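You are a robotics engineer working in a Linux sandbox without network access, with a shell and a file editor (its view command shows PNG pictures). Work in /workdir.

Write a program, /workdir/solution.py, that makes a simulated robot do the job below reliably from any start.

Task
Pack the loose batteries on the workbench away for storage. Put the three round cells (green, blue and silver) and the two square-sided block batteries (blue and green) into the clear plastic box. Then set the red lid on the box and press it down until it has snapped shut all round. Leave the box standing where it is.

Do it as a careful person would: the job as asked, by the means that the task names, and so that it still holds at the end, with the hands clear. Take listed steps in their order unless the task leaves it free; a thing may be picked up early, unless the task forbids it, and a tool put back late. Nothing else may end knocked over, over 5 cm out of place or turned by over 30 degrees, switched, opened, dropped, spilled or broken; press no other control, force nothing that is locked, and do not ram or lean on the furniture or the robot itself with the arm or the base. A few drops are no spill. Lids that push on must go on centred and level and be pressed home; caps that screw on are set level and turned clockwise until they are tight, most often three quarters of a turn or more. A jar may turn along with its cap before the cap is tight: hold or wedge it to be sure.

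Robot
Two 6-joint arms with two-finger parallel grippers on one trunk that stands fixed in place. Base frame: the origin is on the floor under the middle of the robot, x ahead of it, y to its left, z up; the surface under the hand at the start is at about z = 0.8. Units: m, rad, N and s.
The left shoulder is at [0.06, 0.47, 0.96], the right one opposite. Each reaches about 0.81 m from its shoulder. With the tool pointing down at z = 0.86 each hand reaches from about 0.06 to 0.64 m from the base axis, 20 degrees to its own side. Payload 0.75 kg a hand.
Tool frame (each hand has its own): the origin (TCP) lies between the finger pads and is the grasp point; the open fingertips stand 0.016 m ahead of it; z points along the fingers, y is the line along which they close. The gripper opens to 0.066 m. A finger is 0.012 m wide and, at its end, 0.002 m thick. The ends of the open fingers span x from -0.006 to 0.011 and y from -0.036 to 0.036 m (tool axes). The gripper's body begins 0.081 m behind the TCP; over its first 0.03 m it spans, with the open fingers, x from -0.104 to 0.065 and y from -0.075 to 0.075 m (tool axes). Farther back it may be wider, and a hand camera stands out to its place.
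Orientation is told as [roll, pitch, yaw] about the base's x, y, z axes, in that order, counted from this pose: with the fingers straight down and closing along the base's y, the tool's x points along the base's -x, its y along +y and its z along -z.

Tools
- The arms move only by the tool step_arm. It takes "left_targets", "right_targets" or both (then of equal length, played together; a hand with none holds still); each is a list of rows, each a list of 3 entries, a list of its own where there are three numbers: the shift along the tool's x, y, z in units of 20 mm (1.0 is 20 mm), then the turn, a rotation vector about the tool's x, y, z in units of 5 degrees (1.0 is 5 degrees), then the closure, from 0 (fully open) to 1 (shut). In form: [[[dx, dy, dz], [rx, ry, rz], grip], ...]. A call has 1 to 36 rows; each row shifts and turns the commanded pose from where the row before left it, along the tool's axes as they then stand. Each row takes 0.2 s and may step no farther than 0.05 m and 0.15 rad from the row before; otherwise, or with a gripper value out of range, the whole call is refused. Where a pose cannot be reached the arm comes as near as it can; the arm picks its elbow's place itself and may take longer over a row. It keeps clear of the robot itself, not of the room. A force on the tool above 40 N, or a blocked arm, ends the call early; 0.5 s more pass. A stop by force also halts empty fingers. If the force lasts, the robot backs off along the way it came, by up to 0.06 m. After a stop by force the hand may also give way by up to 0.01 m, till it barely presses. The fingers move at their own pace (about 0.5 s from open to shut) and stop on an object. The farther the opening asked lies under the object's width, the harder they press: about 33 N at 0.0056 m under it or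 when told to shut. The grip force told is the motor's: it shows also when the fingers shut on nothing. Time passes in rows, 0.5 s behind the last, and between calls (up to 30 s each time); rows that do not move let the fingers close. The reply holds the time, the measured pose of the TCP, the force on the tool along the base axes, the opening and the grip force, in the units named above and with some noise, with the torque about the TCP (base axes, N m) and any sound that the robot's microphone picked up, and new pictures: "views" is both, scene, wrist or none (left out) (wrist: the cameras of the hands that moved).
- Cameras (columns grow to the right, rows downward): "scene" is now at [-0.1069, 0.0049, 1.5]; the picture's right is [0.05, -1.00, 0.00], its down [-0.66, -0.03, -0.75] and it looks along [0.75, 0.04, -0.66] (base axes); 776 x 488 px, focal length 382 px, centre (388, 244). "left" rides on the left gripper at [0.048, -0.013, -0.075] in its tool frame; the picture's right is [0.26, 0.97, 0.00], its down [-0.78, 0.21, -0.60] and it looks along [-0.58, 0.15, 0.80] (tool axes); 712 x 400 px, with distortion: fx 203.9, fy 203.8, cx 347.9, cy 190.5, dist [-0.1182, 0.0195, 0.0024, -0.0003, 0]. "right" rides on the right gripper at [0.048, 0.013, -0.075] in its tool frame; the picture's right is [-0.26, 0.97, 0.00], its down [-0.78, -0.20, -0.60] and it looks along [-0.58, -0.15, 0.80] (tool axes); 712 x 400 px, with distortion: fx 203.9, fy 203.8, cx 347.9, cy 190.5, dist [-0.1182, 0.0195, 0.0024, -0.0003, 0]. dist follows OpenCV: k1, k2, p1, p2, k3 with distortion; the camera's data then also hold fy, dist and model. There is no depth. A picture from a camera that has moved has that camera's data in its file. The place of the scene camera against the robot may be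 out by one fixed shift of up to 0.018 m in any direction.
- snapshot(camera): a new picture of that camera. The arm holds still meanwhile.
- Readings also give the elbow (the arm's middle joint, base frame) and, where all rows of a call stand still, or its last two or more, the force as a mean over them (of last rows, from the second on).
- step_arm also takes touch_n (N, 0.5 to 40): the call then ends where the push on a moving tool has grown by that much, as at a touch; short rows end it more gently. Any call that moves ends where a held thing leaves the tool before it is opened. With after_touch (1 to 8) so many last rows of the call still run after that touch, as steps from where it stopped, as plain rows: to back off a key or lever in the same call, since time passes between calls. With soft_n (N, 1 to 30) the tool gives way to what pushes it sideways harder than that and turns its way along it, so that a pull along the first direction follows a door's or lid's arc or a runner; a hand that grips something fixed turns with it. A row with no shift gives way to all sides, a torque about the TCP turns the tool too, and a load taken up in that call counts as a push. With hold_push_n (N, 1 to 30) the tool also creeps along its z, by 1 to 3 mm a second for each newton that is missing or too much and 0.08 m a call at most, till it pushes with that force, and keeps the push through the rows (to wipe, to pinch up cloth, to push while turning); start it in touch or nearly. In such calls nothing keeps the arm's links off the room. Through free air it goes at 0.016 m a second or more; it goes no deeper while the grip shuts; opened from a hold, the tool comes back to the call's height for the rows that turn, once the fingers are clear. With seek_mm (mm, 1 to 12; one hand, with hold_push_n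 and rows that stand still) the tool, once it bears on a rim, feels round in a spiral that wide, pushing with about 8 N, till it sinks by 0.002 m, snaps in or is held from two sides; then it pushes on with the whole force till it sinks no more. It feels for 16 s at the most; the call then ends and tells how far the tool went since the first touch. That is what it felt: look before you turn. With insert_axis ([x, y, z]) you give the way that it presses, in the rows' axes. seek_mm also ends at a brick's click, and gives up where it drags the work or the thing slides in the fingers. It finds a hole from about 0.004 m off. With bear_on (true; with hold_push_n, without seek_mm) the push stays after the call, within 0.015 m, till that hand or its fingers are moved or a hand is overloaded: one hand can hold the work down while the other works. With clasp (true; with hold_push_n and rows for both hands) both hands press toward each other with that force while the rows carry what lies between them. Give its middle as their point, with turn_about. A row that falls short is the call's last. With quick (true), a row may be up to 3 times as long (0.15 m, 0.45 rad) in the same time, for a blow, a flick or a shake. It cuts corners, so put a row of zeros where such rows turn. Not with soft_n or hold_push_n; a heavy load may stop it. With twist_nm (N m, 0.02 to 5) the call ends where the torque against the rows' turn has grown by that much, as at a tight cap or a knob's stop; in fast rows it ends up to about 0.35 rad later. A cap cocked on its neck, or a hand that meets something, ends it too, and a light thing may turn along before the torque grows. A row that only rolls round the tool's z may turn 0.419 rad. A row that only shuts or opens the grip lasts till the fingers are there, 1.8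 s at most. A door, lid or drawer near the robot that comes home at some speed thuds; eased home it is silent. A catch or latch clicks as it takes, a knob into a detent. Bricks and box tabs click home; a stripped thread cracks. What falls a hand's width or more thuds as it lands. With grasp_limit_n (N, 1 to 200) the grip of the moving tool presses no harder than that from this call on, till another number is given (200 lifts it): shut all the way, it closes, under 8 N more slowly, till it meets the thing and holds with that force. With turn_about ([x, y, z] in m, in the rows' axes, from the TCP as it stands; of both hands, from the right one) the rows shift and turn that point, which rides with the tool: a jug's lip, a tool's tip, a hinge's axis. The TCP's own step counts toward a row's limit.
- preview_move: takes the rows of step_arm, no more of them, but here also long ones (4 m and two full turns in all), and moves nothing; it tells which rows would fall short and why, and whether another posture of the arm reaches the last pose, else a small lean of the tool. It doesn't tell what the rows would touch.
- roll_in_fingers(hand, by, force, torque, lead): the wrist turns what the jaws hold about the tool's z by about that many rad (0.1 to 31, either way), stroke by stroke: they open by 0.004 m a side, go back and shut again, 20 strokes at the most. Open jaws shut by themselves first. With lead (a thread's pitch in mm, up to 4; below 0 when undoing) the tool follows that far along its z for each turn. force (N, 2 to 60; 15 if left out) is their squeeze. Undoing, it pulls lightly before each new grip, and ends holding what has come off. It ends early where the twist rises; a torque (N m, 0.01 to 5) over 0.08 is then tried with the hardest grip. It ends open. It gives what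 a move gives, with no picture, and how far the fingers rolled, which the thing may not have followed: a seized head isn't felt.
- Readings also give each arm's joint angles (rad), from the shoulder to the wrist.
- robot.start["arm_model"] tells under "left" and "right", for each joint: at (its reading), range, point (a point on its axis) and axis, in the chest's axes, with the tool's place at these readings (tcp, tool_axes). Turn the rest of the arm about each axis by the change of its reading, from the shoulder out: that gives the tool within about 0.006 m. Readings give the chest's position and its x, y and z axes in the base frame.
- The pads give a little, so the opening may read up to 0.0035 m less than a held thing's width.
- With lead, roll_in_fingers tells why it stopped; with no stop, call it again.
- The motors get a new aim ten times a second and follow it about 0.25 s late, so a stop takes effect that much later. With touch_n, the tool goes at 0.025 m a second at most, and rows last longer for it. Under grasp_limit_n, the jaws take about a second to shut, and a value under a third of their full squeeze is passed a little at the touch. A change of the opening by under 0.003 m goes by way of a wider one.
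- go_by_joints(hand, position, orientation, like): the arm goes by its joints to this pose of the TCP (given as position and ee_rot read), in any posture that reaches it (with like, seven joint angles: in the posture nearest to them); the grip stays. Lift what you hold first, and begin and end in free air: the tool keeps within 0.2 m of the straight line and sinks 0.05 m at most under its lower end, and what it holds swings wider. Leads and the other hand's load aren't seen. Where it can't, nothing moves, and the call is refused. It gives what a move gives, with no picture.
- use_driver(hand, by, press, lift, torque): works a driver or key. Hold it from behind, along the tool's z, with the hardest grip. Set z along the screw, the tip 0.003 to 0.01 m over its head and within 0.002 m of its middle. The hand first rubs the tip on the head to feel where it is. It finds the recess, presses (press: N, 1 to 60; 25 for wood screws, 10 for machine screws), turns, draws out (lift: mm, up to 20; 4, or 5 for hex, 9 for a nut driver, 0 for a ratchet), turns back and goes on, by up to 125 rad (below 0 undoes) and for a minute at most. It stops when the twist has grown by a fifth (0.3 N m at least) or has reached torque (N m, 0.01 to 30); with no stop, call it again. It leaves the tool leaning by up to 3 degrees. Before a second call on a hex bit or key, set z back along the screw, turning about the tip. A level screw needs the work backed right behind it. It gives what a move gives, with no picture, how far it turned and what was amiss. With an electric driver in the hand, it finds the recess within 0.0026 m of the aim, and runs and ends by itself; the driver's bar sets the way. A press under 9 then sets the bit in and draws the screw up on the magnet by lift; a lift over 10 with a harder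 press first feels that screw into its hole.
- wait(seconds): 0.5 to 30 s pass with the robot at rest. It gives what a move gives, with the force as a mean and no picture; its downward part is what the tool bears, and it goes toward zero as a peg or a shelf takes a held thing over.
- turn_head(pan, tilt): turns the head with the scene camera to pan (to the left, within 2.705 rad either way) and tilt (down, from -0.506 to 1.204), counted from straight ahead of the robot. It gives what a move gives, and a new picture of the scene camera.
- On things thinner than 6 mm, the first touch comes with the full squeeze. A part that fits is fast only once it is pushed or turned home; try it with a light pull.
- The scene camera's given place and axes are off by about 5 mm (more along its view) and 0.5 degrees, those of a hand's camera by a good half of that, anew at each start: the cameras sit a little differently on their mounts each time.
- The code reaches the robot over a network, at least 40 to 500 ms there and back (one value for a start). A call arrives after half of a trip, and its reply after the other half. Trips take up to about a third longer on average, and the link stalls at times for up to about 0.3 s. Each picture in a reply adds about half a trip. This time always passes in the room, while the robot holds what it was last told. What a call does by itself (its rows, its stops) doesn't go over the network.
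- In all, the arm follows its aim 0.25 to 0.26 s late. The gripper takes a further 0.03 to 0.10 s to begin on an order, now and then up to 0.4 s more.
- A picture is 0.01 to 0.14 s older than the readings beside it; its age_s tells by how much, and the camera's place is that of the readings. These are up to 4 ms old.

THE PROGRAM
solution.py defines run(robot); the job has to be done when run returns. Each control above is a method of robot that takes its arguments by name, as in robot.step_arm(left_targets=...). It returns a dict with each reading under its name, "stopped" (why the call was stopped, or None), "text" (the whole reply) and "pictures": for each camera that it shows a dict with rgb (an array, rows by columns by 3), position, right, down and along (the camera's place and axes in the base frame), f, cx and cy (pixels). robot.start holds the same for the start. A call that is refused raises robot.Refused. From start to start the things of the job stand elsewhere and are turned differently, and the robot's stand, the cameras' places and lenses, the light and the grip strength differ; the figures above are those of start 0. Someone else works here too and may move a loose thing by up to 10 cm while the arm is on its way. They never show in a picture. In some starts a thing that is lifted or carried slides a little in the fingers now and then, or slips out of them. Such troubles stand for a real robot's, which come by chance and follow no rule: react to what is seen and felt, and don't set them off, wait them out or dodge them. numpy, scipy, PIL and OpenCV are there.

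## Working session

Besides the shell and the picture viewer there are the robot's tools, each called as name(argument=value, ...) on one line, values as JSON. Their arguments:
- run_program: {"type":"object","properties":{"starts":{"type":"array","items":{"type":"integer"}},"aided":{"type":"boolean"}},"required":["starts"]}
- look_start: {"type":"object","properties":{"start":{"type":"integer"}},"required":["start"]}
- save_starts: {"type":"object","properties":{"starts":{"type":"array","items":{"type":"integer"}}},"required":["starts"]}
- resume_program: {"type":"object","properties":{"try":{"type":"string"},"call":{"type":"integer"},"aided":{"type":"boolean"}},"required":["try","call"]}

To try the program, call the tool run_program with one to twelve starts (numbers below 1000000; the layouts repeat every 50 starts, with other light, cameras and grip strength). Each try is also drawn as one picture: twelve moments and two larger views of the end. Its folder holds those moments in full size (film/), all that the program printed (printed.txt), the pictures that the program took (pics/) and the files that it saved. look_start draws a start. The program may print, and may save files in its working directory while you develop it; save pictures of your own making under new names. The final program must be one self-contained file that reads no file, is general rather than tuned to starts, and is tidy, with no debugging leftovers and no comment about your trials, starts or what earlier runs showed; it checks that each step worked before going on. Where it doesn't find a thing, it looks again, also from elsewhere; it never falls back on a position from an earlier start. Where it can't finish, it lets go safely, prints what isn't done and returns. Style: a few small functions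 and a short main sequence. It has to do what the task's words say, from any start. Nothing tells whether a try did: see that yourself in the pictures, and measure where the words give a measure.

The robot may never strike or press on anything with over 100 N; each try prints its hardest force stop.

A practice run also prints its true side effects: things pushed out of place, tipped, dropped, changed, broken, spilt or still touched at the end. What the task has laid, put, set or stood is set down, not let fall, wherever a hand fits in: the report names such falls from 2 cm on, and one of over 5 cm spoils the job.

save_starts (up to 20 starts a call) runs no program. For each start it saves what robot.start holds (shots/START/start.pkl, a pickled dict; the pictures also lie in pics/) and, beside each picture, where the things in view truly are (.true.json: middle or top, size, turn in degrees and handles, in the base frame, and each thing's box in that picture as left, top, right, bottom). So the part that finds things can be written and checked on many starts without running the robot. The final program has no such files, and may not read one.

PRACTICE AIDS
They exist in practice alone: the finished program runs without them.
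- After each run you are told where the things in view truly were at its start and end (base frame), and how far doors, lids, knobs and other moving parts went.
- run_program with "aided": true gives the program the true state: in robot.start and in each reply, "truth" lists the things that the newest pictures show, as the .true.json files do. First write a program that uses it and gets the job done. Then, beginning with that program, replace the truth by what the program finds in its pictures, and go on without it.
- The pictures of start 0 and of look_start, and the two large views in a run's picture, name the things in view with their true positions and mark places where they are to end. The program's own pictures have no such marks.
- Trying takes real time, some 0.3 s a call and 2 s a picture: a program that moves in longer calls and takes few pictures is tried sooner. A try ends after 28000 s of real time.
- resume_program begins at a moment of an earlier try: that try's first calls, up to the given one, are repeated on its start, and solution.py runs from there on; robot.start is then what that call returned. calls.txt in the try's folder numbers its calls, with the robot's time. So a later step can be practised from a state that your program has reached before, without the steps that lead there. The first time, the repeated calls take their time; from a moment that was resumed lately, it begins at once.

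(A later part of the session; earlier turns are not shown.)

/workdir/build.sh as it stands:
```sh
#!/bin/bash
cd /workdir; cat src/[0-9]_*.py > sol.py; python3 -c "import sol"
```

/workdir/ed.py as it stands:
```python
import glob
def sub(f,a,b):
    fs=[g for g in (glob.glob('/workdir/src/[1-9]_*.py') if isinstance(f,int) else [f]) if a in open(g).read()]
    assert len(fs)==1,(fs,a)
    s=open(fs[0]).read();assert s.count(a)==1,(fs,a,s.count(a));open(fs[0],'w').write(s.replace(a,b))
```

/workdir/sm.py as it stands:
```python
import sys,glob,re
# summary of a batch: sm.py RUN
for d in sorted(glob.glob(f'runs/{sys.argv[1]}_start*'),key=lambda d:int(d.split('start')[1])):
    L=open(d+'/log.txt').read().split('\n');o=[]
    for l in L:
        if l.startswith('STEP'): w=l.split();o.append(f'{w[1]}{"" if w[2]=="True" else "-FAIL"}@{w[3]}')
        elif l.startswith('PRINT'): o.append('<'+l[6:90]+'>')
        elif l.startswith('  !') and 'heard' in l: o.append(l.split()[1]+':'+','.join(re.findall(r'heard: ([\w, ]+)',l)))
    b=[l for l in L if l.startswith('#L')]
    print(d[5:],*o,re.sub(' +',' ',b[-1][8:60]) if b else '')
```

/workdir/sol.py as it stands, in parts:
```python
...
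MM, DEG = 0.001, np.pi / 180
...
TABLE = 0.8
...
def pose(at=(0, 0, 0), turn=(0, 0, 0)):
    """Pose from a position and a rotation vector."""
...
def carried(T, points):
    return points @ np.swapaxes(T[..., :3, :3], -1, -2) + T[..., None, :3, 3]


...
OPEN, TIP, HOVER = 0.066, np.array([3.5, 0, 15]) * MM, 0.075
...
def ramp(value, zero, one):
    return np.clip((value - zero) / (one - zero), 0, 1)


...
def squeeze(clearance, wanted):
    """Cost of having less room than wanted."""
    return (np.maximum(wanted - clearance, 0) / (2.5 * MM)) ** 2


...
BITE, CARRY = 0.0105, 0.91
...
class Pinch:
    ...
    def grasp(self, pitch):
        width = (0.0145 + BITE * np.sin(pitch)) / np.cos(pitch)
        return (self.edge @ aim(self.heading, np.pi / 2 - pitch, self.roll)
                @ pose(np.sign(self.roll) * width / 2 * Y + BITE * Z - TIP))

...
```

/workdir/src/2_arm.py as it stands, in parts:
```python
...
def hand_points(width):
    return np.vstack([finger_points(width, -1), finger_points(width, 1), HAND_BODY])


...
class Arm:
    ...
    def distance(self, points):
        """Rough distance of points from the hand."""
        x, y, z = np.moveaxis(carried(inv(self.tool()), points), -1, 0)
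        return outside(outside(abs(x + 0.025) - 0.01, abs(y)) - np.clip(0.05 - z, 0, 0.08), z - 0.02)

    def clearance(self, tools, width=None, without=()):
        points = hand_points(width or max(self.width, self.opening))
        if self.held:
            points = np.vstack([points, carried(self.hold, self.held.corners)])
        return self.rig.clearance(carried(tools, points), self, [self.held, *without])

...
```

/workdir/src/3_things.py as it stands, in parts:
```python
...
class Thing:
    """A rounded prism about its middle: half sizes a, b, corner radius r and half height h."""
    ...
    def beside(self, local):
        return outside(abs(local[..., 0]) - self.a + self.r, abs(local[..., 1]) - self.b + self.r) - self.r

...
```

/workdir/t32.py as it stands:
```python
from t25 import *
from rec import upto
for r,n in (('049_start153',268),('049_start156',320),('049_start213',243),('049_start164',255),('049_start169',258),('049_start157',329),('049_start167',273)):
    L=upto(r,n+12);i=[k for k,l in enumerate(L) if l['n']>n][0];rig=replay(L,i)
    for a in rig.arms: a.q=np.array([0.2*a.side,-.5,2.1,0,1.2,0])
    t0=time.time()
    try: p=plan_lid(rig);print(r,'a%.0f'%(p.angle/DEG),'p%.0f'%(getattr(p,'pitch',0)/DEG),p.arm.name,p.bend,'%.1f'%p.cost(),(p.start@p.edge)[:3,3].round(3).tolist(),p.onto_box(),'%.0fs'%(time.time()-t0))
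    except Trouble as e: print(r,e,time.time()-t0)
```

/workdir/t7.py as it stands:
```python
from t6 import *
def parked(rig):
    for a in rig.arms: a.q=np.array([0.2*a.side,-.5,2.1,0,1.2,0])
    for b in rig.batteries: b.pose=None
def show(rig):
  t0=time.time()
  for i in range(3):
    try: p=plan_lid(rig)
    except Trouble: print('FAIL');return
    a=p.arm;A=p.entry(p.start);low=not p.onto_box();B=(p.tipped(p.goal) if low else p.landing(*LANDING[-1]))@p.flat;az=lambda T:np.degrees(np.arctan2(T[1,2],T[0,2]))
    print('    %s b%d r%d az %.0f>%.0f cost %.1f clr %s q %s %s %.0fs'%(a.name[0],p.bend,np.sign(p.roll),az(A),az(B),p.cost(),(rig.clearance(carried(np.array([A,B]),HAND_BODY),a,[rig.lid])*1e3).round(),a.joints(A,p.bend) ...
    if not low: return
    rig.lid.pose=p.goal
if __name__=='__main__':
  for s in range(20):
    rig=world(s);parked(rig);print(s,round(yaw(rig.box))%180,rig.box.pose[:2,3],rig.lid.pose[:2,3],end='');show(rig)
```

```bash
cd /workdir && (python3 t23.py 0 40 > /tmp/before.txt 2>&1 &) ; sleep 8; cat > e2.py <<'E'
from ed import sub
sub(0,'BITE, CARRY = 0.0105, 0.91','BITE, GAPE, CARRY = 0.0105, 0.036, 0.91')
sub(0,'arm.opening = 0.036','arm.opening = GAPE')
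sub(0,'''corner, angle, roll):
        self.start, self.goal, self.arm, self.bend = start, goal, arm, bend
        self.corner, self.angle, self.roll = corner, angle, roll
''','''corner, angle, roll, pitch):
        self.start, self.goal, self.arm, self.bend = start, goal, arm, bend
        self.corner, self.angle, self.roll, self.pitch = corner, angle, roll, pitch
''')
sub(0,'''        low = ramp(resting[2, 3] - TABLE, 0.05, 0.016)
        return resting @ self.grasp((20 + 20 * low) * DEG) @ pose(-short * Z)
''','''        return resting @ self.grasp(self.pitch) @ pose(-short * Z)
''')
sub(0,'''        fingers = min(arm.clearance(ends, 0.018, [lid]).min(), box.beside(carried(inv(box.pose) @ ends, TIP[None])).min())
        skew = (self.angle / DEG - 42) / 20
        return cost + (self.bend < 0) + skew ** 2 + squeeze(body, 14 * MM) + squeeze(fingers, 3 * MM)
''','''        fingers = min(arm.clearance(ends, 0.018, [lid]).min(), Thing.distance(box, carried(ends, hand_points(GAPE))).min())
        awkward = (self.bend < 0) + ((self.angle / DEG - 42) / 20) ** 2 + (self.pitch / DEG - 20) / 4
        return cost + awkward + squeeze(body, 14 * MM) + squeeze(fingers, 3 * MM)
''')
sub(0,'''np.arange(12, 85, 8) * DEG, (np.pi / 2, -np.pi / 2))]''','''np.arange(12, 85, 8) * DEG, (np.pi / 2, -np.pi / 2), (20 * DEG, 40 * DEG))]''')
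E
python3 e2.py && ./build.sh && python3 t32.py
```

```text
049_start153 a28 p20 left 1 6.6 [0.308, 0.015, 0.871] False 42s
049_start156 a36 p40 right 1 25.1 [0.441, -0.158, 0.841] False 37s
049_start213 a44 p20 right 1 7.1 [0.297, -0.107, 0.861] False 38s
049_start164 a60 p20 right -1 1.9 [0.314, -0.151, 0.859] True 1s
049_start169 a12 p20 right -1 5.5 [0.316, -0.112, 0.848] False 38s
049_start157 a44 p40 right 1 5.3 [0.395, -0.461, 0.81] False 37s
049_start167 a44 p40 right 1 5.4 [0.435, -0.495, 0.807] False 37s
```

```bash
cd /workdir && while pgrep -f "t23.py 0 40" >/dev/null; do sleep 5; done 2>/dev/null & sleep 1; cd /workdir; (python3 t23.py 0 20 > /tmp/a1.txt 2>&1 &); python3 t23.py 20 40 > /tmp/a2.txt 2>&1; sleep 45; cat /tmp/a1.txt /tmp/a2.txt > /tmp/after.txt; wc -l /tmp/before.txt /tmp/after.txt; diff /tmp/before.txt /tmp/after.txt | grep '^[<>]' | cut -c1-170; pkill -f "pgrep -f" ; true
```

```text
  40 /tmp/before.txt
  20 /tmp/after.txt
  60 total
< 3.8 0 [ 0.31 -0.19] [ 0.27 -0.01] 49 a44[r b1 1.9 turn -60 ] a36 l b1 cost 3.8 margin 0.64 clr [13. 18.]
< 3.6 1 [ 0.36 -0.19] [0.32 0.06] 171 a44 r b1 cost 3.6 margin 0.03 clr [13. 18.]
< 5.3 2 [ 0.31 -0.24] [ 0.31 -0.05] 54 a20[r b1 2.1 turn 69 BOX105] a76 l b-1 cost 5.3 margin 0.64 clr [31. 14.]
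< 6.1 3 [ 0.31 -0.24] [ 0.31 -0.02] 43 a20[r b1 2.4 turn 73 BOX120] a68 l b1 cost 6.1 margin 0.10 clr [31. 15.]
< 1.0 4 [ 0.31 -0.14] [0.31 0.05] 92 a36 r b1 cost 1.0 margin 0.22 clr [13. 16.]
< 6.2 5 [ 0.31 -0.14] [0.29 0.06] 145 a12 r b1 cost 6.2 margin 0.19 clr [13. 10.]
< 2.8 6 [ 0.36 -0.19] [0.33 0.02] 62 a36[r b1 1.6 turn 77 BOX105] a68 l b-1 cost 2.8 margin 0.59 clr [31. 15.]
< 4.4 7 [ 0.31 -0.19] [0.3  0.01] 161 a20 r b1 cost 4.4 margin 0.07 clr [13. 19.]
< 1.6 8 [ 0.31 -0.24] [ 0.28 -0.  ] 178 a28[r b1 0.9 turn 30 ] a44 r b1 cost 1.6 margin 0.19 clr [13. 18.]
< 7.8 9 [ 0.36 -0.14] [0.35 0.09] 52 a44 l b-1 cost 7.8 margin 0.51 clr [ 8. 18.]
< 10.2 10 [ 0.31 -0.14] [0.31 0.05] 37 a44[r b1 1.8 turn -60 ] a28 l b1 cost 10.2 margin 0.50 clr [ 7. 19.]
< 2.2 11 [ 0.41 -0.24] [ 0.4  -0.06] 90 a36 r b-1 cost 2.2 margin 0.59 clr [13. 14.]
< 1.6 12 [ 0.36 -0.24] [ 0.32 -0.05] 170 a36 r b1 cost 1.6 margin 0.17 clr [13. 18.]
< 2.3 13 [ 0.31 -0.14] [0.31 0.06] 154 a20 r b1 cost 2.3 margin 0.09 clr [13. 19.]
< 2.8 14 [ 0.41 -0.14] [0.4 0.1] 65 a20 r b-1 cost 2.8 margin 0.54 clr [13. 19.]
< 7.4 15 [ 0.31 -0.14] [0.28 0.04] 147 a36[l b1 7.4 turn -3 BOX120] a52 l b1 cost 0.3 margin 0.47 clr [31. 17.]
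< 10.0 16 [ 0.36 -0.19] [0.32 0.01] 78 a20 l b1 cost 10.0 margin 0.31 clr [11. 19.]
< 3.0 17 [ 0.31 -0.14] [0.29 0.07] 29 a52[r b1 3.0 turn -1 BOX60] a12 l b1 cost 2.3 margin 0.31 clr [28. 18.]
< 4.2 18 [ 0.31 -0.19] [ 0.28 -0.  ] 129 a12 r b1 cost 4.2 margin 0.08 clr [13. 18.]
< 1.5 19 [ 0.36 -0.19] [ 0.33 -0.01] 167 a36 r b1 cost 1.5 margin 0.15 clr [13. 14.]
< 5.0 24 [ 0.36 -0.24] [ 0.34 -0.02] 73 a44[r b1 5.0 turn 88 BOX105] a60 l b-1 cost 2.0 margin 0.68 clr [31. 16.]
< 6.2 25 [ 0.36 -0.24] [ 0.33 -0.03] 0 a44 r b1 cost 6.2 margin 0.04 clr [13. 18.]
< 1.9 26 [ 0.31 -0.19] [0.27 0.04] 42 a36[r b1 1.2 turn -45 ] a20 l b1 cost 1.9 margin 0.54 clr [13. 19.]
> 5.1 24 [ 0.36 -0.24] [ 0.34 -0.02] 73 a44[r b1 5.1 turn 88 BOX105] a60 l b-1 cost 2.0 margin 0.68 clr [31. 16.]
> 6.3 25 [ 0.36 -0.24] [ 0.33 -0.03] 0 a44 r b1 cost 6.3 margin 0.04 clr [13. 18.]
> 2.0 26 [ 0.31 -0.19] [0.27 0.04] 42 a36[r b1 1.2 turn -45 ] a20 l b1 cost 2.0 margin 0.54 clr [13. 19.]
< 2.0 30 [ 0.41 -0.24] [ 0.37 -0.02] 77 a28 r b-1 cost 2.0 margin 0.64 clr [13. 19.]
> 2.1 30 [ 0.41 -0.24] [ 0.37 -0.02] 77 a28 r b-1 cost 2.1 margin 0.64 clr [13. 19.]
< 0.9 33 [ 0.31 -0.19] [0.31 0.01] 102 a28 r b1 cost 0.9 margin 0.22 clr [13. 19.]
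> 1.0 33 [ 0.31 -0.19] [0.31 0.01] 102 a28 r b1 cost 1.0 margin 0.22 clr [13. 19.]
< 2.0 35 [ 0.41 -0.19] [0.41 0.06] 83 a28 r b-1 cost 2.0 margin 0.63 clr [13. 19.]
> 2.0 35 [ 0.41 -0.19] [0.41 0.06] 83 a36 r b1 cost 2.0 margin 0.05 clr [13. 13.]
< 1.5 39 [ 0.31 -0.19] [0.27 0.01] 97 a44 r b1 cost 1.5 margin 0.22 clr [13. 16.]
> 1.6 39 [ 0.31 -0.19] [0.27 0.01] 97 a44 r b1 cost 1.6 margin 0.22 clr [13. 16.]
```

```bash
cd /workdir && sleep 100; ps aux | grep -E 't23|pgrep|sleep 5' | grep -v grep | cut -c1-150; cat /tmp/a1.txt /tmp/a2.txt > /tmp/after.txt; diff <(head -20 /tmp/before.txt) /tmp/a1.txt | grep '^[<>]' | cut -c1-130 | head -24
```

```text
< 3.8 0 [ 0.31 -0.19] [ 0.27 -0.01] 49 a44[r b1 1.9 turn -60 ] a36 l b1 cost 3.8 margin 0.64 clr [13. 18.]
< 3.6 1 [ 0.36 -0.19] [0.32 0.06] 171 a44 r b1 cost 3.6 margin 0.03 clr [13. 18.]
< 5.3 2 [ 0.31 -0.24] [ 0.31 -0.05] 54 a20[r b1 2.1 turn 69 BOX105] a76 l b-1 cost 5.3 margin 0.64 clr [31. 14.]
< 6.1 3 [ 0.31 -0.24] [ 0.31 -0.02] 43 a20[r b1 2.4 turn 73 BOX120] a68 l b1 cost 6.1 margin 0.10 clr [31. 15.]
< 1.0 4 [ 0.31 -0.14] [0.31 0.05] 92 a36 r b1 cost 1.0 margin 0.22 clr [13. 16.]
> 3.9 0 [ 0.31 -0.19] [ 0.27 -0.01] 49 a44[r b1 1.9 turn -60 ] a36 l b1 cost 3.9 margin 0.64 clr [13. 18.]
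> 3.7 1 [ 0.36 -0.19] [0.32 0.06] 171 a44 r b1 cost 3.7 margin 0.03 clr [13. 18.]
> 5.3 2 [ 0.31 -0.24] [ 0.31 -0.05] 54 a20[r b1 2.2 turn 69 BOX105] a76 l b-1 cost 5.3 margin 0.64 clr [31. 14.]
> 7.3 3 [ 0.31 -0.24] [ 0.31 -0.02] 43 a20[r b1 2.2 turn 58 BOX105] a84 l b-1 cost 7.3 margin 0.63 clr [31. 13.]
> 1.1 4 [ 0.31 -0.14] [0.31 0.05] 92 a36 r b1 cost 1.1 margin 0.22 clr [13. 16.]
< 1.6 8 [ 0.31 -0.24] [ 0.28 -0.  ] 178 a28[r b1 0.9 turn 30 ] a44 r b1 cost 1.6 margin 0.19 clr [13. 18.]
< 7.8 9 [ 0.36 -0.14] [0.35 0.09] 52 a44 l b-1 cost 7.8 margin 0.51 clr [ 8. 18.]
< 10.2 10 [ 0.31 -0.14] [0.31 0.05] 37 a44[r b1 1.8 turn -60 ] a28 l b1 cost 10.2 margin 0.50 clr [ 7. 19.]
> 1.6 8 [ 0.31 -0.24] [ 0.28 -0.  ] 178 a28[r b1 1.0 turn 30 ] a44 r b1 cost 1.6 margin 0.19 clr [13. 18.]
> 8.0 9 [ 0.36 -0.14] [0.35 0.09] 52 a44 l b-1 cost 8.0 margin 0.51 clr [ 8. 18.]
> 10.5 10 [ 0.31 -0.14] [0.31 0.05] 37 a44[r b1 1.8 turn -60 ] a28 l b1 cost 10.5 margin 0.50 clr [ 6. 19.]
< 7.4 15 [ 0.31 -0.14] [0.28 0.04] 147 a36[l b1 7.4 turn -3 BOX120] a52 l b1 cost 0.3 margin 0.47 clr [31. 17.]
> 7.6 15 [ 0.31 -0.14] [0.28 0.04] 147 a36[l b1 7.6 turn -3 BOX120] a52 l b1 cost 0.3 margin 0.47 clr [31. 17.]
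< 4.2 18 [ 0.31 -0.19] [ 0.28 -0.  ] 129 a12 r b1 cost 4.2 margin 0.08 clr [13. 18.]
> 4.3 18 [ 0.31 -0.19] [ 0.28 -0.  ] 129 a12 r b1 cost 4.3 margin 0.08 clr [13. 18.]
```

run_program(starts=[204,152,153,156,213,155,159,160,161,162], aided=true)

```text
start 204: the program ran to its end; ended at 1035 s after 455 calls; force stops 0; side effects: none; picture: runs/050_start204/film.png
truly, at the start (base frame, m): green rechargeable cell middle [0.5, 0.2, 0.807], turned 0.0 degrees; clear spares box middle [0.411, 0.044, 0.83], turned 154.0 degrees; blue rechargeable cell middle [0.44, 0.2, 0.807], turned 0.0 degrees; silver rechargeable cell middle [0.38, 0.2, 0.807], turned 0.0 degrees; block battery middle [0.561, 0.082, 0.824], turned -128.0 degrees; block battery middle [0.554, -0.061, 0.824], turned -131.0 degrees; lid middle [0.41, -0.14, 0.85], turned -90.0 degrees; steel parts dish middle [0.41, -0.14, 0.821], turned -90.0 degrees; soldering iron cord middle [0.628, 0.055, 0.808]; red spare board middle [0.6, 0.195, 0.804], turned -79.0 degrees; brass wool tip cleaner middle [0.66, -0.115, 0.814], turned -90.0 degrees
truly, at the end (base frame, m): green rechargeable cell middle [0.451, 0.027, 0.811], turned -28.0 degrees; clear spares box middle [0.415, 0.041, 0.83], turned 153.0 degrees; blue rechargeable cell middle [0.462, 0.017, 0.811], turned 152.0 degrees; black spare board middle [0.595, 0.505, 0.804], turned -116.0 degrees; purple spare board middle [0.595, -0.405, 0.804], turned -113.0 degrees; marker pen middle [0.66, 0.43, 0.809], turned -20.0 degrees; pliers middle [0.681, -0.472, 0.807], turned 2.0 degrees
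truly, parts that move: parts scale tare button slides from 0 (shut) to 2 (open) mm: -0 at the start, -0 to -0 on the way, -0 at the end; heat dial turns from -125 (shut) to 125 (open) degrees: -125 at the start, -125 to -125 on the way, -125 at the end; soldering station switch turns from -10 (shut) to 10 (open) degrees: -10 at the start, -10 to -10 on the way, -10 at the end
pack: the fingers missed the silver cell
cover: x

start 152: the program ran to its end; ended at 1008 s after 431 calls; force stops 0; side effects: none; picture: runs/050_start152/film.png
truly, at the start (base frame, m): green rechargeable cell middle [0.5, 0.15, 0.807], turned 0.0 degrees; clear spares box middle [0.391, 0.015, 0.83], turned -68.0 degrees; blue rechargeable cell middle [0.44, 0.15, 0.807], turned 0.0 degrees; silver rechargeable cell middle [0.38, 0.15, 0.807], turned 0.0 degrees; block battery middle [0.503, 0.096, 0.824], turned -17.0 degrees; block battery middle [0.522, -0.025, 0.824], turned -8.0 degrees; lid middle [0.41, -0.19, 0.85], turned -90.0 degrees; steel parts dish middle [0.41, -0.19, 0.821], turned -90.0 degrees; red spare board middle [0.6, 0.145, 0.804], turned -79.0 degrees; soldering iron cord middle [0.628, 0.005, 0.808]; touch stylus middle [0.681, 0.281, 0.804], turned 104.0 degrees
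truly, at the end (base frame, m): clear spares box middle [0.39, 0.004, 0.83], turned -68.0 degrees; silver rechargeable cell middle [0.412, -0.044, 0.811], turned 116.0 degrees; purple spare board middle [0.595, -0.455, 0.804], turned -113.0 degrees; black spare board middle [0.595, 0.455, 0.804], turned -116.0 degrees; steel parts dish middle [0.422, -0.195, 0.821], turned -88.0 degrees; pliers middle [0.681, -0.522, 0.807], turned 2.0 degrees; marker pen middle [0.66, 0.38, 0.809], turned -20.0 degrees
truly, parts that move: parts scale tare button slides from 0 (shut) to 2 (open) mm: -0 at the start, -0 to -0 on the way, -0 at the end; heat dial turns from -125 (shut) to 125 (open) degrees: -125 at the start, -125 to -125 on the way, -125 at the end; soldering station switch turns from -10 (shut) to 10 (open) degrees: -10 at the start, -10 to -10 on the way, -10 at the end
cover: x
cover: the fingers missed the red lid
cover: the red lid is not where it should be

start 153: the program ran to its end; ended at 995 s after 436 calls; force stops 0; side effects: none; picture: runs/050_start153/film.png
truly, at the start (base frame, m): green rechargeable cell middle [0.4, 0.2, 0.807], turned 0.0 degrees; clear spares box middle [0.28, 0.025, 0.83], turned 4.0 degrees; blue rechargeable cell middle [0.34, 0.2, 0.807], turned 0.0 degrees; silver rechargeable cell middle [0.28, 0.2, 0.807], turned 0.0 degrees; block battery middle [0.37, 0.131, 0.824], turned -96.0 degrees; block battery middle [0.419, 0.018, 0.824], turned -156.0 degrees; lid middle [0.31, -0.14, 0.85], turned -90.0 degrees; steel parts dish middle [0.31, -0.14, 0.821], turned -90.0 degrees; red spare board middle [0.5, 0.195, 0.804], turned -79.0 degrees; soldering iron cord middle [0.528, 0.055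, 0.808]; brass wool tip cleaner middle [0.56, -0.115, 0.814], turned -90.0 degrees; circuit board with a cold joint middle [0.55, -0.23, 0.806], turned -84.0 degrees; touch stylus middle [0.581, 0.331, 0.804], turned 104.0 degrees; soldering iron middle [0.65, -0.035, 0.838], turned 90.0 degrees; soldering station switch middle [0.634, 0.138, 0.827], turned to -10.0 degrees (shut -10.0, open 10.0); heat dial middle [0.63, 0.1, 0.83], turned to -125.0 degrees (shut -125.0, open 125.0)
truly, at the end (base frame, m): clear spares box middle [0.287, 0.031, 0.83], turned 3.0 degrees; black spare board middle [0.495, 0.505, 0.804], turned -116.0 degrees; parts scale tare button middle [0.524, -0.625, 0.819], slid to -0.0 (shut 0.0, open 0.002); purple spare board middle [0.495, -0.405, 0.804], turned -113.0 degrees; pliers middle [0.581, -0.471, 0.807], turned 2.0 degrees; marker pen middle [0.56, 0.43, 0.809], turned -20.0 degrees; parts scale middle [0.61, -0.57, 0.809], turned -90.0 degrees; touch stylus middle [0.581, 0.331, 0.804], turned 104.0 degrees; stub aerial middle [0.647, 0.433, 0.804], turned 14.0 degrees; flux pen middle [0.604, -0.313, 0.807], turned -97.0 degrees; circuit board with a cold joint middle [0.55, -0.23, 0.806], turned -84.0 degrees; usb extender middle [0.681, 0.451, 0.804], turned -17.0 degrees
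truly, parts that move: soldering station switch turns from -10 (shut) to 10 (open) degrees: -10 at the start, -10 to -10 on the way, -10 at the end; heat dial turns from -125 (shut) to 125 (open) degrees: -125 at the start, -125 to -125 on the way, -125 at the end; parts scale tare button slides from 0 (shut) to 2 (open) mm: -0 at the start, -0 to -0 on the way, -0 at the end; charger spring contact slides from 0 (shut) to 4 (open) mm: -0 at the start, -0 to -0 on the way, -0 at the end
cover: x
cover: no way to take the lid to the box

start 156: the program ran to its end; ended at 1033 s after 449 calls; force stops 0; side effects: spares box/cap on the floor; picture: runs/050_start156/film.png
truly, at the start (base frame, m): green rechargeable cell middle [0.5, 0.15, 0.807], turned 0.0 degrees; clear spares box middle [0.37, 0.012, 0.83], turned -81.0 degrees; blue rechargeable cell middle [0.44, 0.15, 0.807], turned 0.0 degrees; silver rechargeable cell middle [0.38, 0.15, 0.807], turned 0.0 degrees; block battery middle [0.453, 0.0, 0.824], turned -102.0 degrees; block battery middle [0.557, -0.126, 0.824], turned -27.0 degrees; lid middle [0.41, -0.19, 0.85], turned -90.0 degrees; steel parts dish middle [0.41, -0.19, 0.821], turned -90.0 degrees; red spare board middle [0.6, 0.145, 0.804], turned -79.0 degrees; soldering iron cord middle [0.628, 0.005, 0.808]
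truly, at the end (base frame, m): green rechargeable cell middle [0.359, -0.017, 0.811], turned 98.0 degrees; clear spares box middle [0.356, 0.019, 0.83], turned -87.0 degrees; blue rechargeable cell middle [0.357, 0.067, 0.811], turned 97.0 degrees; silver rechargeable cell middle [0.359, -0.033, 0.811], turned 95.0 degrees; block battery middle [0.367, 0.022, 0.828], turned 8.0 degrees; block battery middle [0.357, 0.002, 0.828], turned 3.0 degrees; purple spare board middle [0.595, -0.455, 0.804], turned -113.0 degrees; black spare board middle [0.595, 0.455, 0.804], turned -116.0 degrees; steel parts dish middle [0.41, -0.19, 0.821], turned -90.0 degrees; pliers middle [0.681, -0.521, 0.807], turned 2.0 degrees; marker pen middle [0.66, 0.38, 0.809], turned -20.0 degrees
truly, parts that move: parts scale tare button slides from 0 (shut) to 2 (open) mm: -0 at the start, -0 to -0 on the way, -0 at the end; heat dial turns from -125 (shut) to 125 (open) degrees: -125 at the start, -125 to -125 on the way, -125 at the end; soldering station switch turns from -10 (shut) to 10 (open) degrees: -10 at the start, -10 to -10 on the way, -10 at the end
pack: the fingers missed the blue cell
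cover: x
cover: the red lid is not where it should be
cover: stopped in row 4 (left hand): the held thing left the tool; the commanded pose is now the measured one
cover: the red lid is nowhere to be seen
cover: the red lid is nowhere to be seen
Not done: the lid is not on the box.

start 213: the program ran to its end; ended at 757 s after 333 calls; force stops 0; side effects: none; picture: runs/050_start213/film.png
truly, at the start (base frame, m): green rechargeable cell middle [0.45, 0.1, 0.807], turned 0.0 degrees; clear spares box middle [0.327, -0.036, 0.83], turned 109.0 degrees; blue rechargeable cell middle [0.39, 0.1, 0.807], turned 0.0 degrees; silver rechargeable cell middle [0.33, 0.1, 0.807], turned 0.0 degrees; block battery middle [0.51, 0.066, 0.824], turned 113.0 degrees; block battery middle [0.494, -0.23, 0.824], turned 77.0 degrees; lid middle [0.36, -0.24, 0.85], turned -90.0 degrees; steel parts dish middle [0.36, -0.24, 0.821], turned -90.0 degrees; red spare board middle [0.55, 0.095, 0.804], turned -79.0 degrees; soldering iron cord middle [0.578, -0.045, 0.808]; brass wool tip cleaner middle [0.61, -0.215, 0.814], turned -90.0 degrees; touch stylus middle [0.631, 0.231, 0.804], turned 104.0 degrees; circuit board with a cold joint middle [0.6, -0.33, 0.806], turned -84.0 degrees; cross screwdriver middle [0.69, 0.155, 0.815], turned -6.0 degrees; marker pen middle [0.61, 0.33, 0.809], turned -20.0 degrees; soldering iron middle [0.7, -0.135, 0.838], turned 90.0 degrees
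truly, at the end (base frame, m): green rechargeable cell middle [0.33, -0.042, 0.811], turned 119.0 degrees; clear spares box middle [0.325, -0.028, 0.83], turned 110.0 degrees; blue rechargeable cell middle [0.339, -0.062, 0.811], turned 110.0 degrees; silver rechargeable cell middle [0.342, -0.078, 0.811], turned -72.0 degrees; block battery middle [0.314, 0.006, 0.828], turned -160.0 degrees; block battery middle [0.321, -0.018, 0.828], turned 19.0 degrees; purple spare board middle [0.545, -0.505, 0.804], turned -113.0 degrees; black spare board middle [0.545, 0.405, 0.804], turned -116.0 degrees; pliers middle [0.631, -0.571, 0.807], turned 2.0 degrees; steel parts dish middle [0.345, -0.222, 0.821], turned -90.0 degrees; lid middle [0.359, -0.195, 0.847], turned -100.0 degrees; circuit board with a cold joint middle [0.6, -0.33, 0.806], turned -84.0 degrees; marker pen middle [0.61, 0.33, 0.809], turned -20.0 degrees; wing nut middle [0.558, -0.265, 0.807], turned -50.0 degrees; flux pen middle [0.654, -0.413, 0.807], turned -97.0 degrees; parts scale middle [0.66, -0.67, 0.809], turned -90.0 degrees
truly, parts that move: parts scale tare button slides from 0 (shut) to 2 (open) mm: -0 at the start, -0 to -0 on the way, -0 at the end; heat dial turns from -125 (shut) to 125 (open) degrees: -125 at the start, -125 to -125 on the way, -125 at the end; soldering station switch turns from -10 (shut) to 10 (open) degrees: -10 at the start, -10 to -10 on the way, -10 at the end
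cover: x
cover: the fingers missed the red lid
cover: no way to take the lid to the box
cover: no way to take the lid to the box
cover: no way to take the lid to the box
Not done: the lid is not on the box.

start 155: the program ran to its end; ended at 1013 s after 453 calls; force stops 0; side effects: none; picture: runs/050_start155/film.png
truly, at the start (base frame, m): green rechargeable cell middle [0.45, 0.15, 0.807], turned 0.0 degrees; clear spares box middle [0.317, 0.013, 0.83], turned -82.0 degrees; blue rechargeable cell middle [0.39, 0.15, 0.807], turned 0.0 degrees; silver rechargeable cell middle [0.33, 0.15, 0.807], turned 0.0 degrees; block battery middle [0.444, 0.0, 0.824], turned -56.0 degrees; block battery middle [0.418, -0.057, 0.824], turned -175.0 degrees; lid middle [0.36, -0.19, 0.85], turned -90.0 degrees; steel parts dish middle [0.36, -0.19, 0.821], turned -90.0 degrees; red spare board middle [0.55, 0.145, 0.804], turned -79.0 degrees; soldering iron cord middle [0.578, 0.005, 0.808]
truly, at the end (base frame, m): clear spares box middle [0.316, 0.01, 0.83], turned -85.0 degrees; purple spare board middle [0.545, -0.455, 0.804], turned -113.0 degrees; black spare board middle [0.545, 0.455, 0.804], turned -116.0 degrees; pliers middle [0.631, -0.522, 0.807], turned 2.0 degrees; marker pen middle [0.61, 0.38, 0.809], turned -20.0 degrees; steel parts dish middle [0.36, -0.19, 0.821], turned -90.0 degrees; parts scale middle [0.66, -0.62, 0.809], turned -90.0 degrees; circuit board with a cold joint middle [0.6, -0.28, 0.806], turned -84.0 degrees; flux pen middle [0.654, -0.363, 0.807], turned -97.0 degrees
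truly, parts that move: parts scale tare button slides from 0 (shut) to 2 (open) mm: -0 at the start, -0 to -0 on the way, -0 at the end; heat dial turns from -125 (shut) to 125 (open) degrees: -125 at the start, -125 to -125 on the way, -125 at the end; soldering station switch turns from -10 (shut) to 10 (open) degrees: -10 at the start, -10 to -10 on the way, -10 at the end
cover: x
cover: the fingers missed the red lid
cover: the fingers missed the red lid

start 159: the program ran to its end; ended at 855 s after 385 calls; force stops 0; side effects: none; picture: runs/050_start159/film.png
truly, at the start (base frame, m): green rechargeable cell middle [0.45, 0.1, 0.807], turned 0.0 degrees; clear spares box middle [0.318, -0.051, 0.83], turned -89.0 degrees; blue rechargeable cell middle [0.39, 0.1, 0.807], turned 0.0 degrees; silver rechargeable cell middle [0.33, 0.1, 0.807], turned 0.0 degrees; block battery middle [0.48, -0.056, 0.824], turned 115.0 degrees; block battery middle [0.467, -0.101, 0.824], turned 95.0 degrees; lid middle [0.36, -0.24, 0.85], turned -90.0 degrees; steel parts dish middle [0.36, -0.24, 0.821], turned -90.0 degrees; red spare board middle [0.55, 0.095, 0.804], turned -79.0 degrees; soldering iron cord middle [0.578, -0.045, 0.808]; brass wool tip cleaner middle [0.61, -0.215, 0.814], turned -90.0 degrees
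truly, at the end (base frame, m): clear spares box middle [0.318, -0.04, 0.83], turned -89.0 degrees; purple spare board middle [0.545, -0.505, 0.804], turned -113.0 degrees; black spare board middle [0.545, 0.405, 0.804], turned -116.0 degrees; steel parts dish middle [0.36, -0.24, 0.821], turned -90.0 degrees; pliers middle [0.631, -0.571, 0.807], turned 2.0 degrees; circuit board with a cold joint middle [0.6, -0.33, 0.806], turned -84.0 degrees; marker pen middle [0.61, 0.33, 0.809], turned -20.0 degrees; wing nut middle [0.558, -0.265, 0.807], turned -50.0 degrees; flux pen middle [0.654, -0.413, 0.807], turned -97.0 degrees; parts scale middle [0.66, -0.67, 0.809], turned -90.0 degrees
truly, parts that move: parts scale tare button slides from 0 (shut) to 2 (open) mm: -0 at the start, -0 to -0 on the way, -0 at the end; heat dial turns from -125 (shut) to 125 (open) degrees: -125 at the start, -125 to -125 on the way, -125 at the end; soldering station switch turns from -10 (shut) to 10 (open) degrees: -10 at the start, -10 to -10 on the way, -10 at the end
cover: x

start 160: the program ran to its end; ended at 900 s after 390 calls; force stops 0; side effects: none; picture: runs/050_start160/film.png
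truly, at the start (base frame, m): green rechargeable cell middle [0.45, 0.15, 0.807], turned 0.0 degrees; clear spares box middle [0.335, -0.028, 0.83], turned 7.0 degrees; blue rechargeable cell middle [0.39, 0.15, 0.807], turned 0.0 degrees; silver rechargeable cell middle [0.33, 0.15, 0.807], turned 0.0 degrees; block battery middle [0.465, 0.066, 0.824], turned -55.0 degrees; block battery middle [0.498, -0.162, 0.824], turned 70.0 degrees; lid middle [0.36, -0.19, 0.85], turned -90.0 degrees; steel parts dish middle [0.36, -0.19, 0.821], turned -90.0 degrees; red spare board middle [0.55, 0.145, 0.804], turned -79.0 degrees; soldering iron cord middle [0.578, 0.005, 0.808]; brass wool tip cleaner middle [0.61, -0.165, 0.814], turned -90.0 degrees; circuit board with a cold joint middle [0.6, -0.28, 0.806], turned -84.0 degrees; touch stylus middle [0.631, 0.281, 0.804], turned 104.0 degrees; soldering station switch middle [0.684, 0.088, 0.827], turned to -10.0 degrees (shut -10.0, open 10.0); heat dial middle [0.68, 0.05, 0.83], turned to -125.0 degrees (shut -125.0, open 125.0); cross screwdriver middle [0.69, 0.205, 0.815], turned -6.0 degrees
truly, at the end (base frame, m): clear spares box middle [0.33, -0.03, 0.83], turned 6.0 degrees; blue rechargeable cell middle [0.368, -0.024, 0.811], turned 3.0 degrees; purple spare board middle [0.545, -0.455, 0.804], turned -113.0 degrees; black spare board middle [0.545, 0.455, 0.804], turned -116.0 degrees; parts scale tare button middle [0.574, -0.675, 0.819], slid to -0.0 (shut 0.0, open 0.002); pliers middle [0.631, -0.522, 0.807], turned 2.0 degrees; marker pen middle [0.61, 0.38, 0.809], turned -20.0 degrees; steel parts dish middle [0.361, -0.19, 0.821], turned -90.0 degrees; parts scale middle [0.66, -0.62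, 0.809], turned -90.0 degrees; circuit board with a cold joint middle [0.6, -0.28, 0.806], turned -84.0 degrees; flux pen middle [0.654, -0.363, 0.807], turned -97.0 degrees
truly, parts that move: soldering station switch turns from -10 (shut) to 10 (open) degrees: -10 at the start, -10 to -10 on the way, -10 at the end; heat dial turns from -125 (shut) to 125 (open) degrees: -125 at the start, -125 to -125 on the way, -125 at the end; parts scale tare button slides from 0 (shut) to 2 (open) mm: -0 at the start, -0 to -0 on the way, -0 at the end; fume fan switch turns from -10 (shut) to 10 (open) degrees: -10 at the start, -10 to -10 on the way, -10 at the end; fan rotor turns from 0 (shut) to 360 (open) degrees: -0 at the start, -0 to -0 on the way, -0 at the end
cover: x

start 161: the program ran to its end; ended at 1349 s after 611 calls; force stops 0; side effects: none; picture: runs/050_start161/film.png
truly, at the start (base frame, m): green rechargeable cell middle [0.4, 0.2, 0.807], turned 0.0 degrees; clear spares box middle [0.322, 0.068, 0.83], turned 90.0 degrees; blue rechargeable cell middle [0.34, 0.2, 0.807], turned 0.0 degrees; silver rechargeable cell middle [0.28, 0.2, 0.807], turned 0.0 degrees; block battery middle [0.461, 0.194, 0.824], turned -19.0 degrees; block battery middle [0.437, 0.024, 0.824], turned -83.0 degrees; lid middle [0.31, -0.14, 0.85], turned -90.0 degrees; steel parts dish middle [0.31, -0.14, 0.821], turned -90.0 degrees; large nut middle [0.488, -0.09, 0.803], turned -90.0 degrees; red spare board middle [0.5, 0.195, 0.804], turned -79.0 degrees; large washer middle [0.503, -0.125, 0.801], turned -10.0 degrees; wing nut middle [0.508, -0.165, 0.807], turned -50.0 degrees; touch stylus middle [0.581, 0.331, 0.804], turned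 104.0 degrees; soldering iron cord middle [0.528, 0.055, 0.808]; marker pen middle [0.56, 0.43, 0.809], turned -20.0 degrees; brass wool tip cleaner middle [0.56, -0.115, 0.814], turned -90.0 degrees
truly, at the end (base frame, m): clear spares box middle [0.337, 0.051, 0.83], turned 88.0 degrees; black spare board middle [0.495, 0.505, 0.804], turned -116.0 degrees; purple spare board middle [0.495, -0.405, 0.804], turned -113.0 degrees; pliers middle [0.581, -0.471, 0.807], turned 2.0 degrees; marker pen middle [0.56, 0.43, 0.809], turned -20.0 degrees; parts scale middle [0.61, -0.57, 0.809], turned -90.0 degrees; touch stylus middle [0.581, 0.331, 0.804], turned 104.0 degrees; stub aerial middle [0.647, 0.433, 0.804], turned 14.0 degrees; flux pen middle [0.604, -0.313, 0.807], turned -97.0 degrees; usb extender middle [0.681, 0.451, 0.804], turned -17.0 degrees; circuit board with a cold joint middle [0.55, -0.23, 0.806], turned -84.0 degrees
truly, parts that move: heat dial turns from -125 (shut) to 125 (open) degrees: -125 at the start, -125 to -125 on the way, -125 at the end; soldering station switch turns from -10 (shut) to 10 (open) degrees: -10 at the start, -10 to -10 on the way, -10 at the end; charger spring contact slides from 0 (shut) to 4 (open) mm: -0 at the start, -0 to -0 on the way, -0 at the end; parts scale tare button slides from 0 (shut) to 2 (open) mm: -0 at the start, -0 to -0 on the way, -0 at the end
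cover: x
cover: the fingers missed the red lid
cover: the lid does not seat

start 162: the program ran to its end; ended at 955 s after 398 calls; force stops 0; side effects: none; picture: runs/050_start162/film.png
truly, at the start (base frame, m): green rechargeable cell middle [0.5, 0.15, 0.807], turned 0.0 degrees; clear spares box middle [0.39, 0.0, 0.83], turned -90.0 degrees; blue rechargeable cell middle [0.44, 0.15, 0.807], turned 0.0 degrees; silver rechargeable cell middle [0.38, 0.15, 0.807], turned 0.0 degrees; block battery middle [0.531, 0.031, 0.824], turned 138.0 degrees; block battery middle [0.473, 0.032, 0.824], turned 92.0 degrees; lid middle [0.41, -0.19, 0.85], turned -90.0 degrees; steel parts dish middle [0.41, -0.19, 0.821], turned -90.0 degrees; red spare board middle [0.6, 0.145, 0.804], turned -79.0 degrees; soldering iron cord middle [0.628, 0.005, 0.808]; brass wool tip cleaner middle [0.66, -0.165, 0.814], turned -90.0 degrees; circuit board with a cold joint middle [0.65, -0.28, 0.806], turned -84.0 degrees
truly, at the end (base frame, m): clear spares box middle [0.376, 0.024, 0.83], turned -88.0 degrees; purple spare board middle [0.595, -0.455, 0.804], turned -113.0 degrees; black spare board middle [0.595, 0.455, 0.804], turned -116.0 degrees; steel parts dish middle [0.41, -0.19, 0.821], turned -90.0 degrees; pliers middle [0.681, -0.521, 0.807], turned 2.0 degrees; marker pen middle [0.66, 0.38, 0.809], turned -20.0 degrees
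truly, parts that move: parts scale tare button slides from 0 (shut) to 2 (open) mm: -0 at the start, -0 to -0 on the way, -0 at the end; heat dial turns from -125 (shut) to 125 (open) degrees: -125 at the start, -125 to -125 on the way, -125 at the end; soldering station switch turns from -10 (shut) to 10 (open) degrees: -10 at the start, -10 to -10 on the way, -10 at the end
pack: the fingers missed the silver cell
cover: x
```

```bash
cd /workdir; python3 sm.py 050 | sed -e 's/the fingers //g' -e 's/the red lid/lid/g' | cut -c1-460
```

```text
050_start152 survey@59 pack@192 <248 DROP -1 [0.416, -0.361, 0.818] 0> <248 cover: x> <260 PLAN a12 r b1 c10.8 seat> <278 cover: missed lid> <294 PLAN a68 r b-1 c9.5 seat> <299 cover: lid is not where it should be> <311 PLAN a68 r b-1 c9.8 seat> cover@397 400:snap press@431 rest@431 [ 0. 0. 29.] dyaw 0.0 tilt 0 [0.851, 0.868] lid [0.
050_start153 survey@60 pack@197 <250 DROP 8 [0.3, -0.079, 0.854] 14> <250 cover: x> <253 cover: no way to take the lid to the box> <270 PLAN a28 l b1 c13.8 cross> <330 PLAN a36 l b1 c0.1 seat> cover@406 410:snap press@436 rest@436 [ 0. 0. 29.] dyaw 0.0 tilt 0 [0.851, 0.868] lid [0.
050_start155 survey@59 pack@195 <245 DROP 8 [0.347, -0.102, 0.861] 13> <245 cover: x> <248 PLAN a12 l b1 c36.8 seat> <269 cover: missed lid> <284 PLAN a12 r b1 c17.5 dish> <306 cover: missed lid> <330 PLAN a12 l b1 c3.1 seat> cover@416 422:snap press@453 rest@453 [ 0. 0. 29.] dyaw 0.0 tilt 0 [0.851, 0.868] lid [0.
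050_start156 survey@59 <95 pack: missed the blue cell> pack@223 <269 DROP 8 [0.392, -0.087, 0.862] 14> <269 cover: x> <272 PLAN a28 l b-1 c7.6 seat> <304 cover: lid is not where it should be> <334 PLAN a12 l b1 c21.8 seat> <346 cover: stopped in row 4 (left hand): the held thing left the tool; the commanded> 349:thud <401 cover: lid is nowhere to be seen> <449 cover: lid is nowhere to be seen> cover-FAIL@449 <449 Not done: the lid is not on the box.> rest@
050_start159 survey@57 pack@193 <233 DROP 15 [0.318, -0.052, 0.869] 0> <233 cover: x> <236 PLAN a20 l b-1 c3.8 seat> 326:snap cover@350 press@385 rest@385 [ 0. 0. 31.] dyaw 0.0 tilt 0 [0.852, 0.869] lid [0.
050_start160 survey@59 pack@192 <246 DROP 0 [0.348, -0.218, 0.847] 10> <246 cover: x> <250 PLAN a68 r b1 c2.2 seat> 338:snap cover@358 press@390 rest@390 [ 0. 0. 31.] dyaw 0.0 tilt 0 [0.852, 0.869] lid [0.
050_start161 survey@59 pack@193 <241 DROP 15 [0.34, 0.045, 0.869] 13> <241 cover: x> <245 PLAN a28 l b1 c5.5 seat> <267 cover: missed lid> <289 PLAN a36 l b1 c0.1 seat> <499 PLAN a36 r b1 c0.1 seat> <563 cover: the lid does not seat> cover@580 585:snap press@611 rest@611 [ 0. 0. 29.] dyaw 0.0 tilt 0 [0.851, 0.868] lid [0.
050_start162 survey@59 <69 pack: missed the silver cell> pack@234 <283 DROP 15 [0.379, 0.005, 0.869] 0> <283 cover: x> <286 PLAN a44 l b-1 c1.1 seat> cover@365 368:snap press@398 rest@398 [ 0. 0. 29.] dyaw 0.0 tilt 0 [0.851, 0.868] lid [0.
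050_start204 survey@59 <69 pack: missed the silver cell> pack@252 <303 DROP 12 [0.42, -0.002, 0.87] 6> <303 cover: x> <307 PLAN a68 l b-1 c3.2 seat> cover@426 429:snap press@455 rest@455 [ 0. 0. 29.] dyaw 0.0 tilt 0 [0.851, 0.868] lid [0.
050_start213 survey@59 pack@204 <243 DROP 5 [0.376, -0.205, 0.849] 11> <243 cover: x> <247 PLAN a28 r b1 c42.0 seat> <269 cover: missed lid> <296 cover: no way to take the lid to the box> <315 cover: no way to take the lid to the box> <333 cover: no way to take the lid to the box> cover-FAIL@333 <333 Not done: the lid is not on the box.> rest@333 [-168.6 25.2 17. ] dyaw -30.0 tilt 10 [0.823, 0.
```

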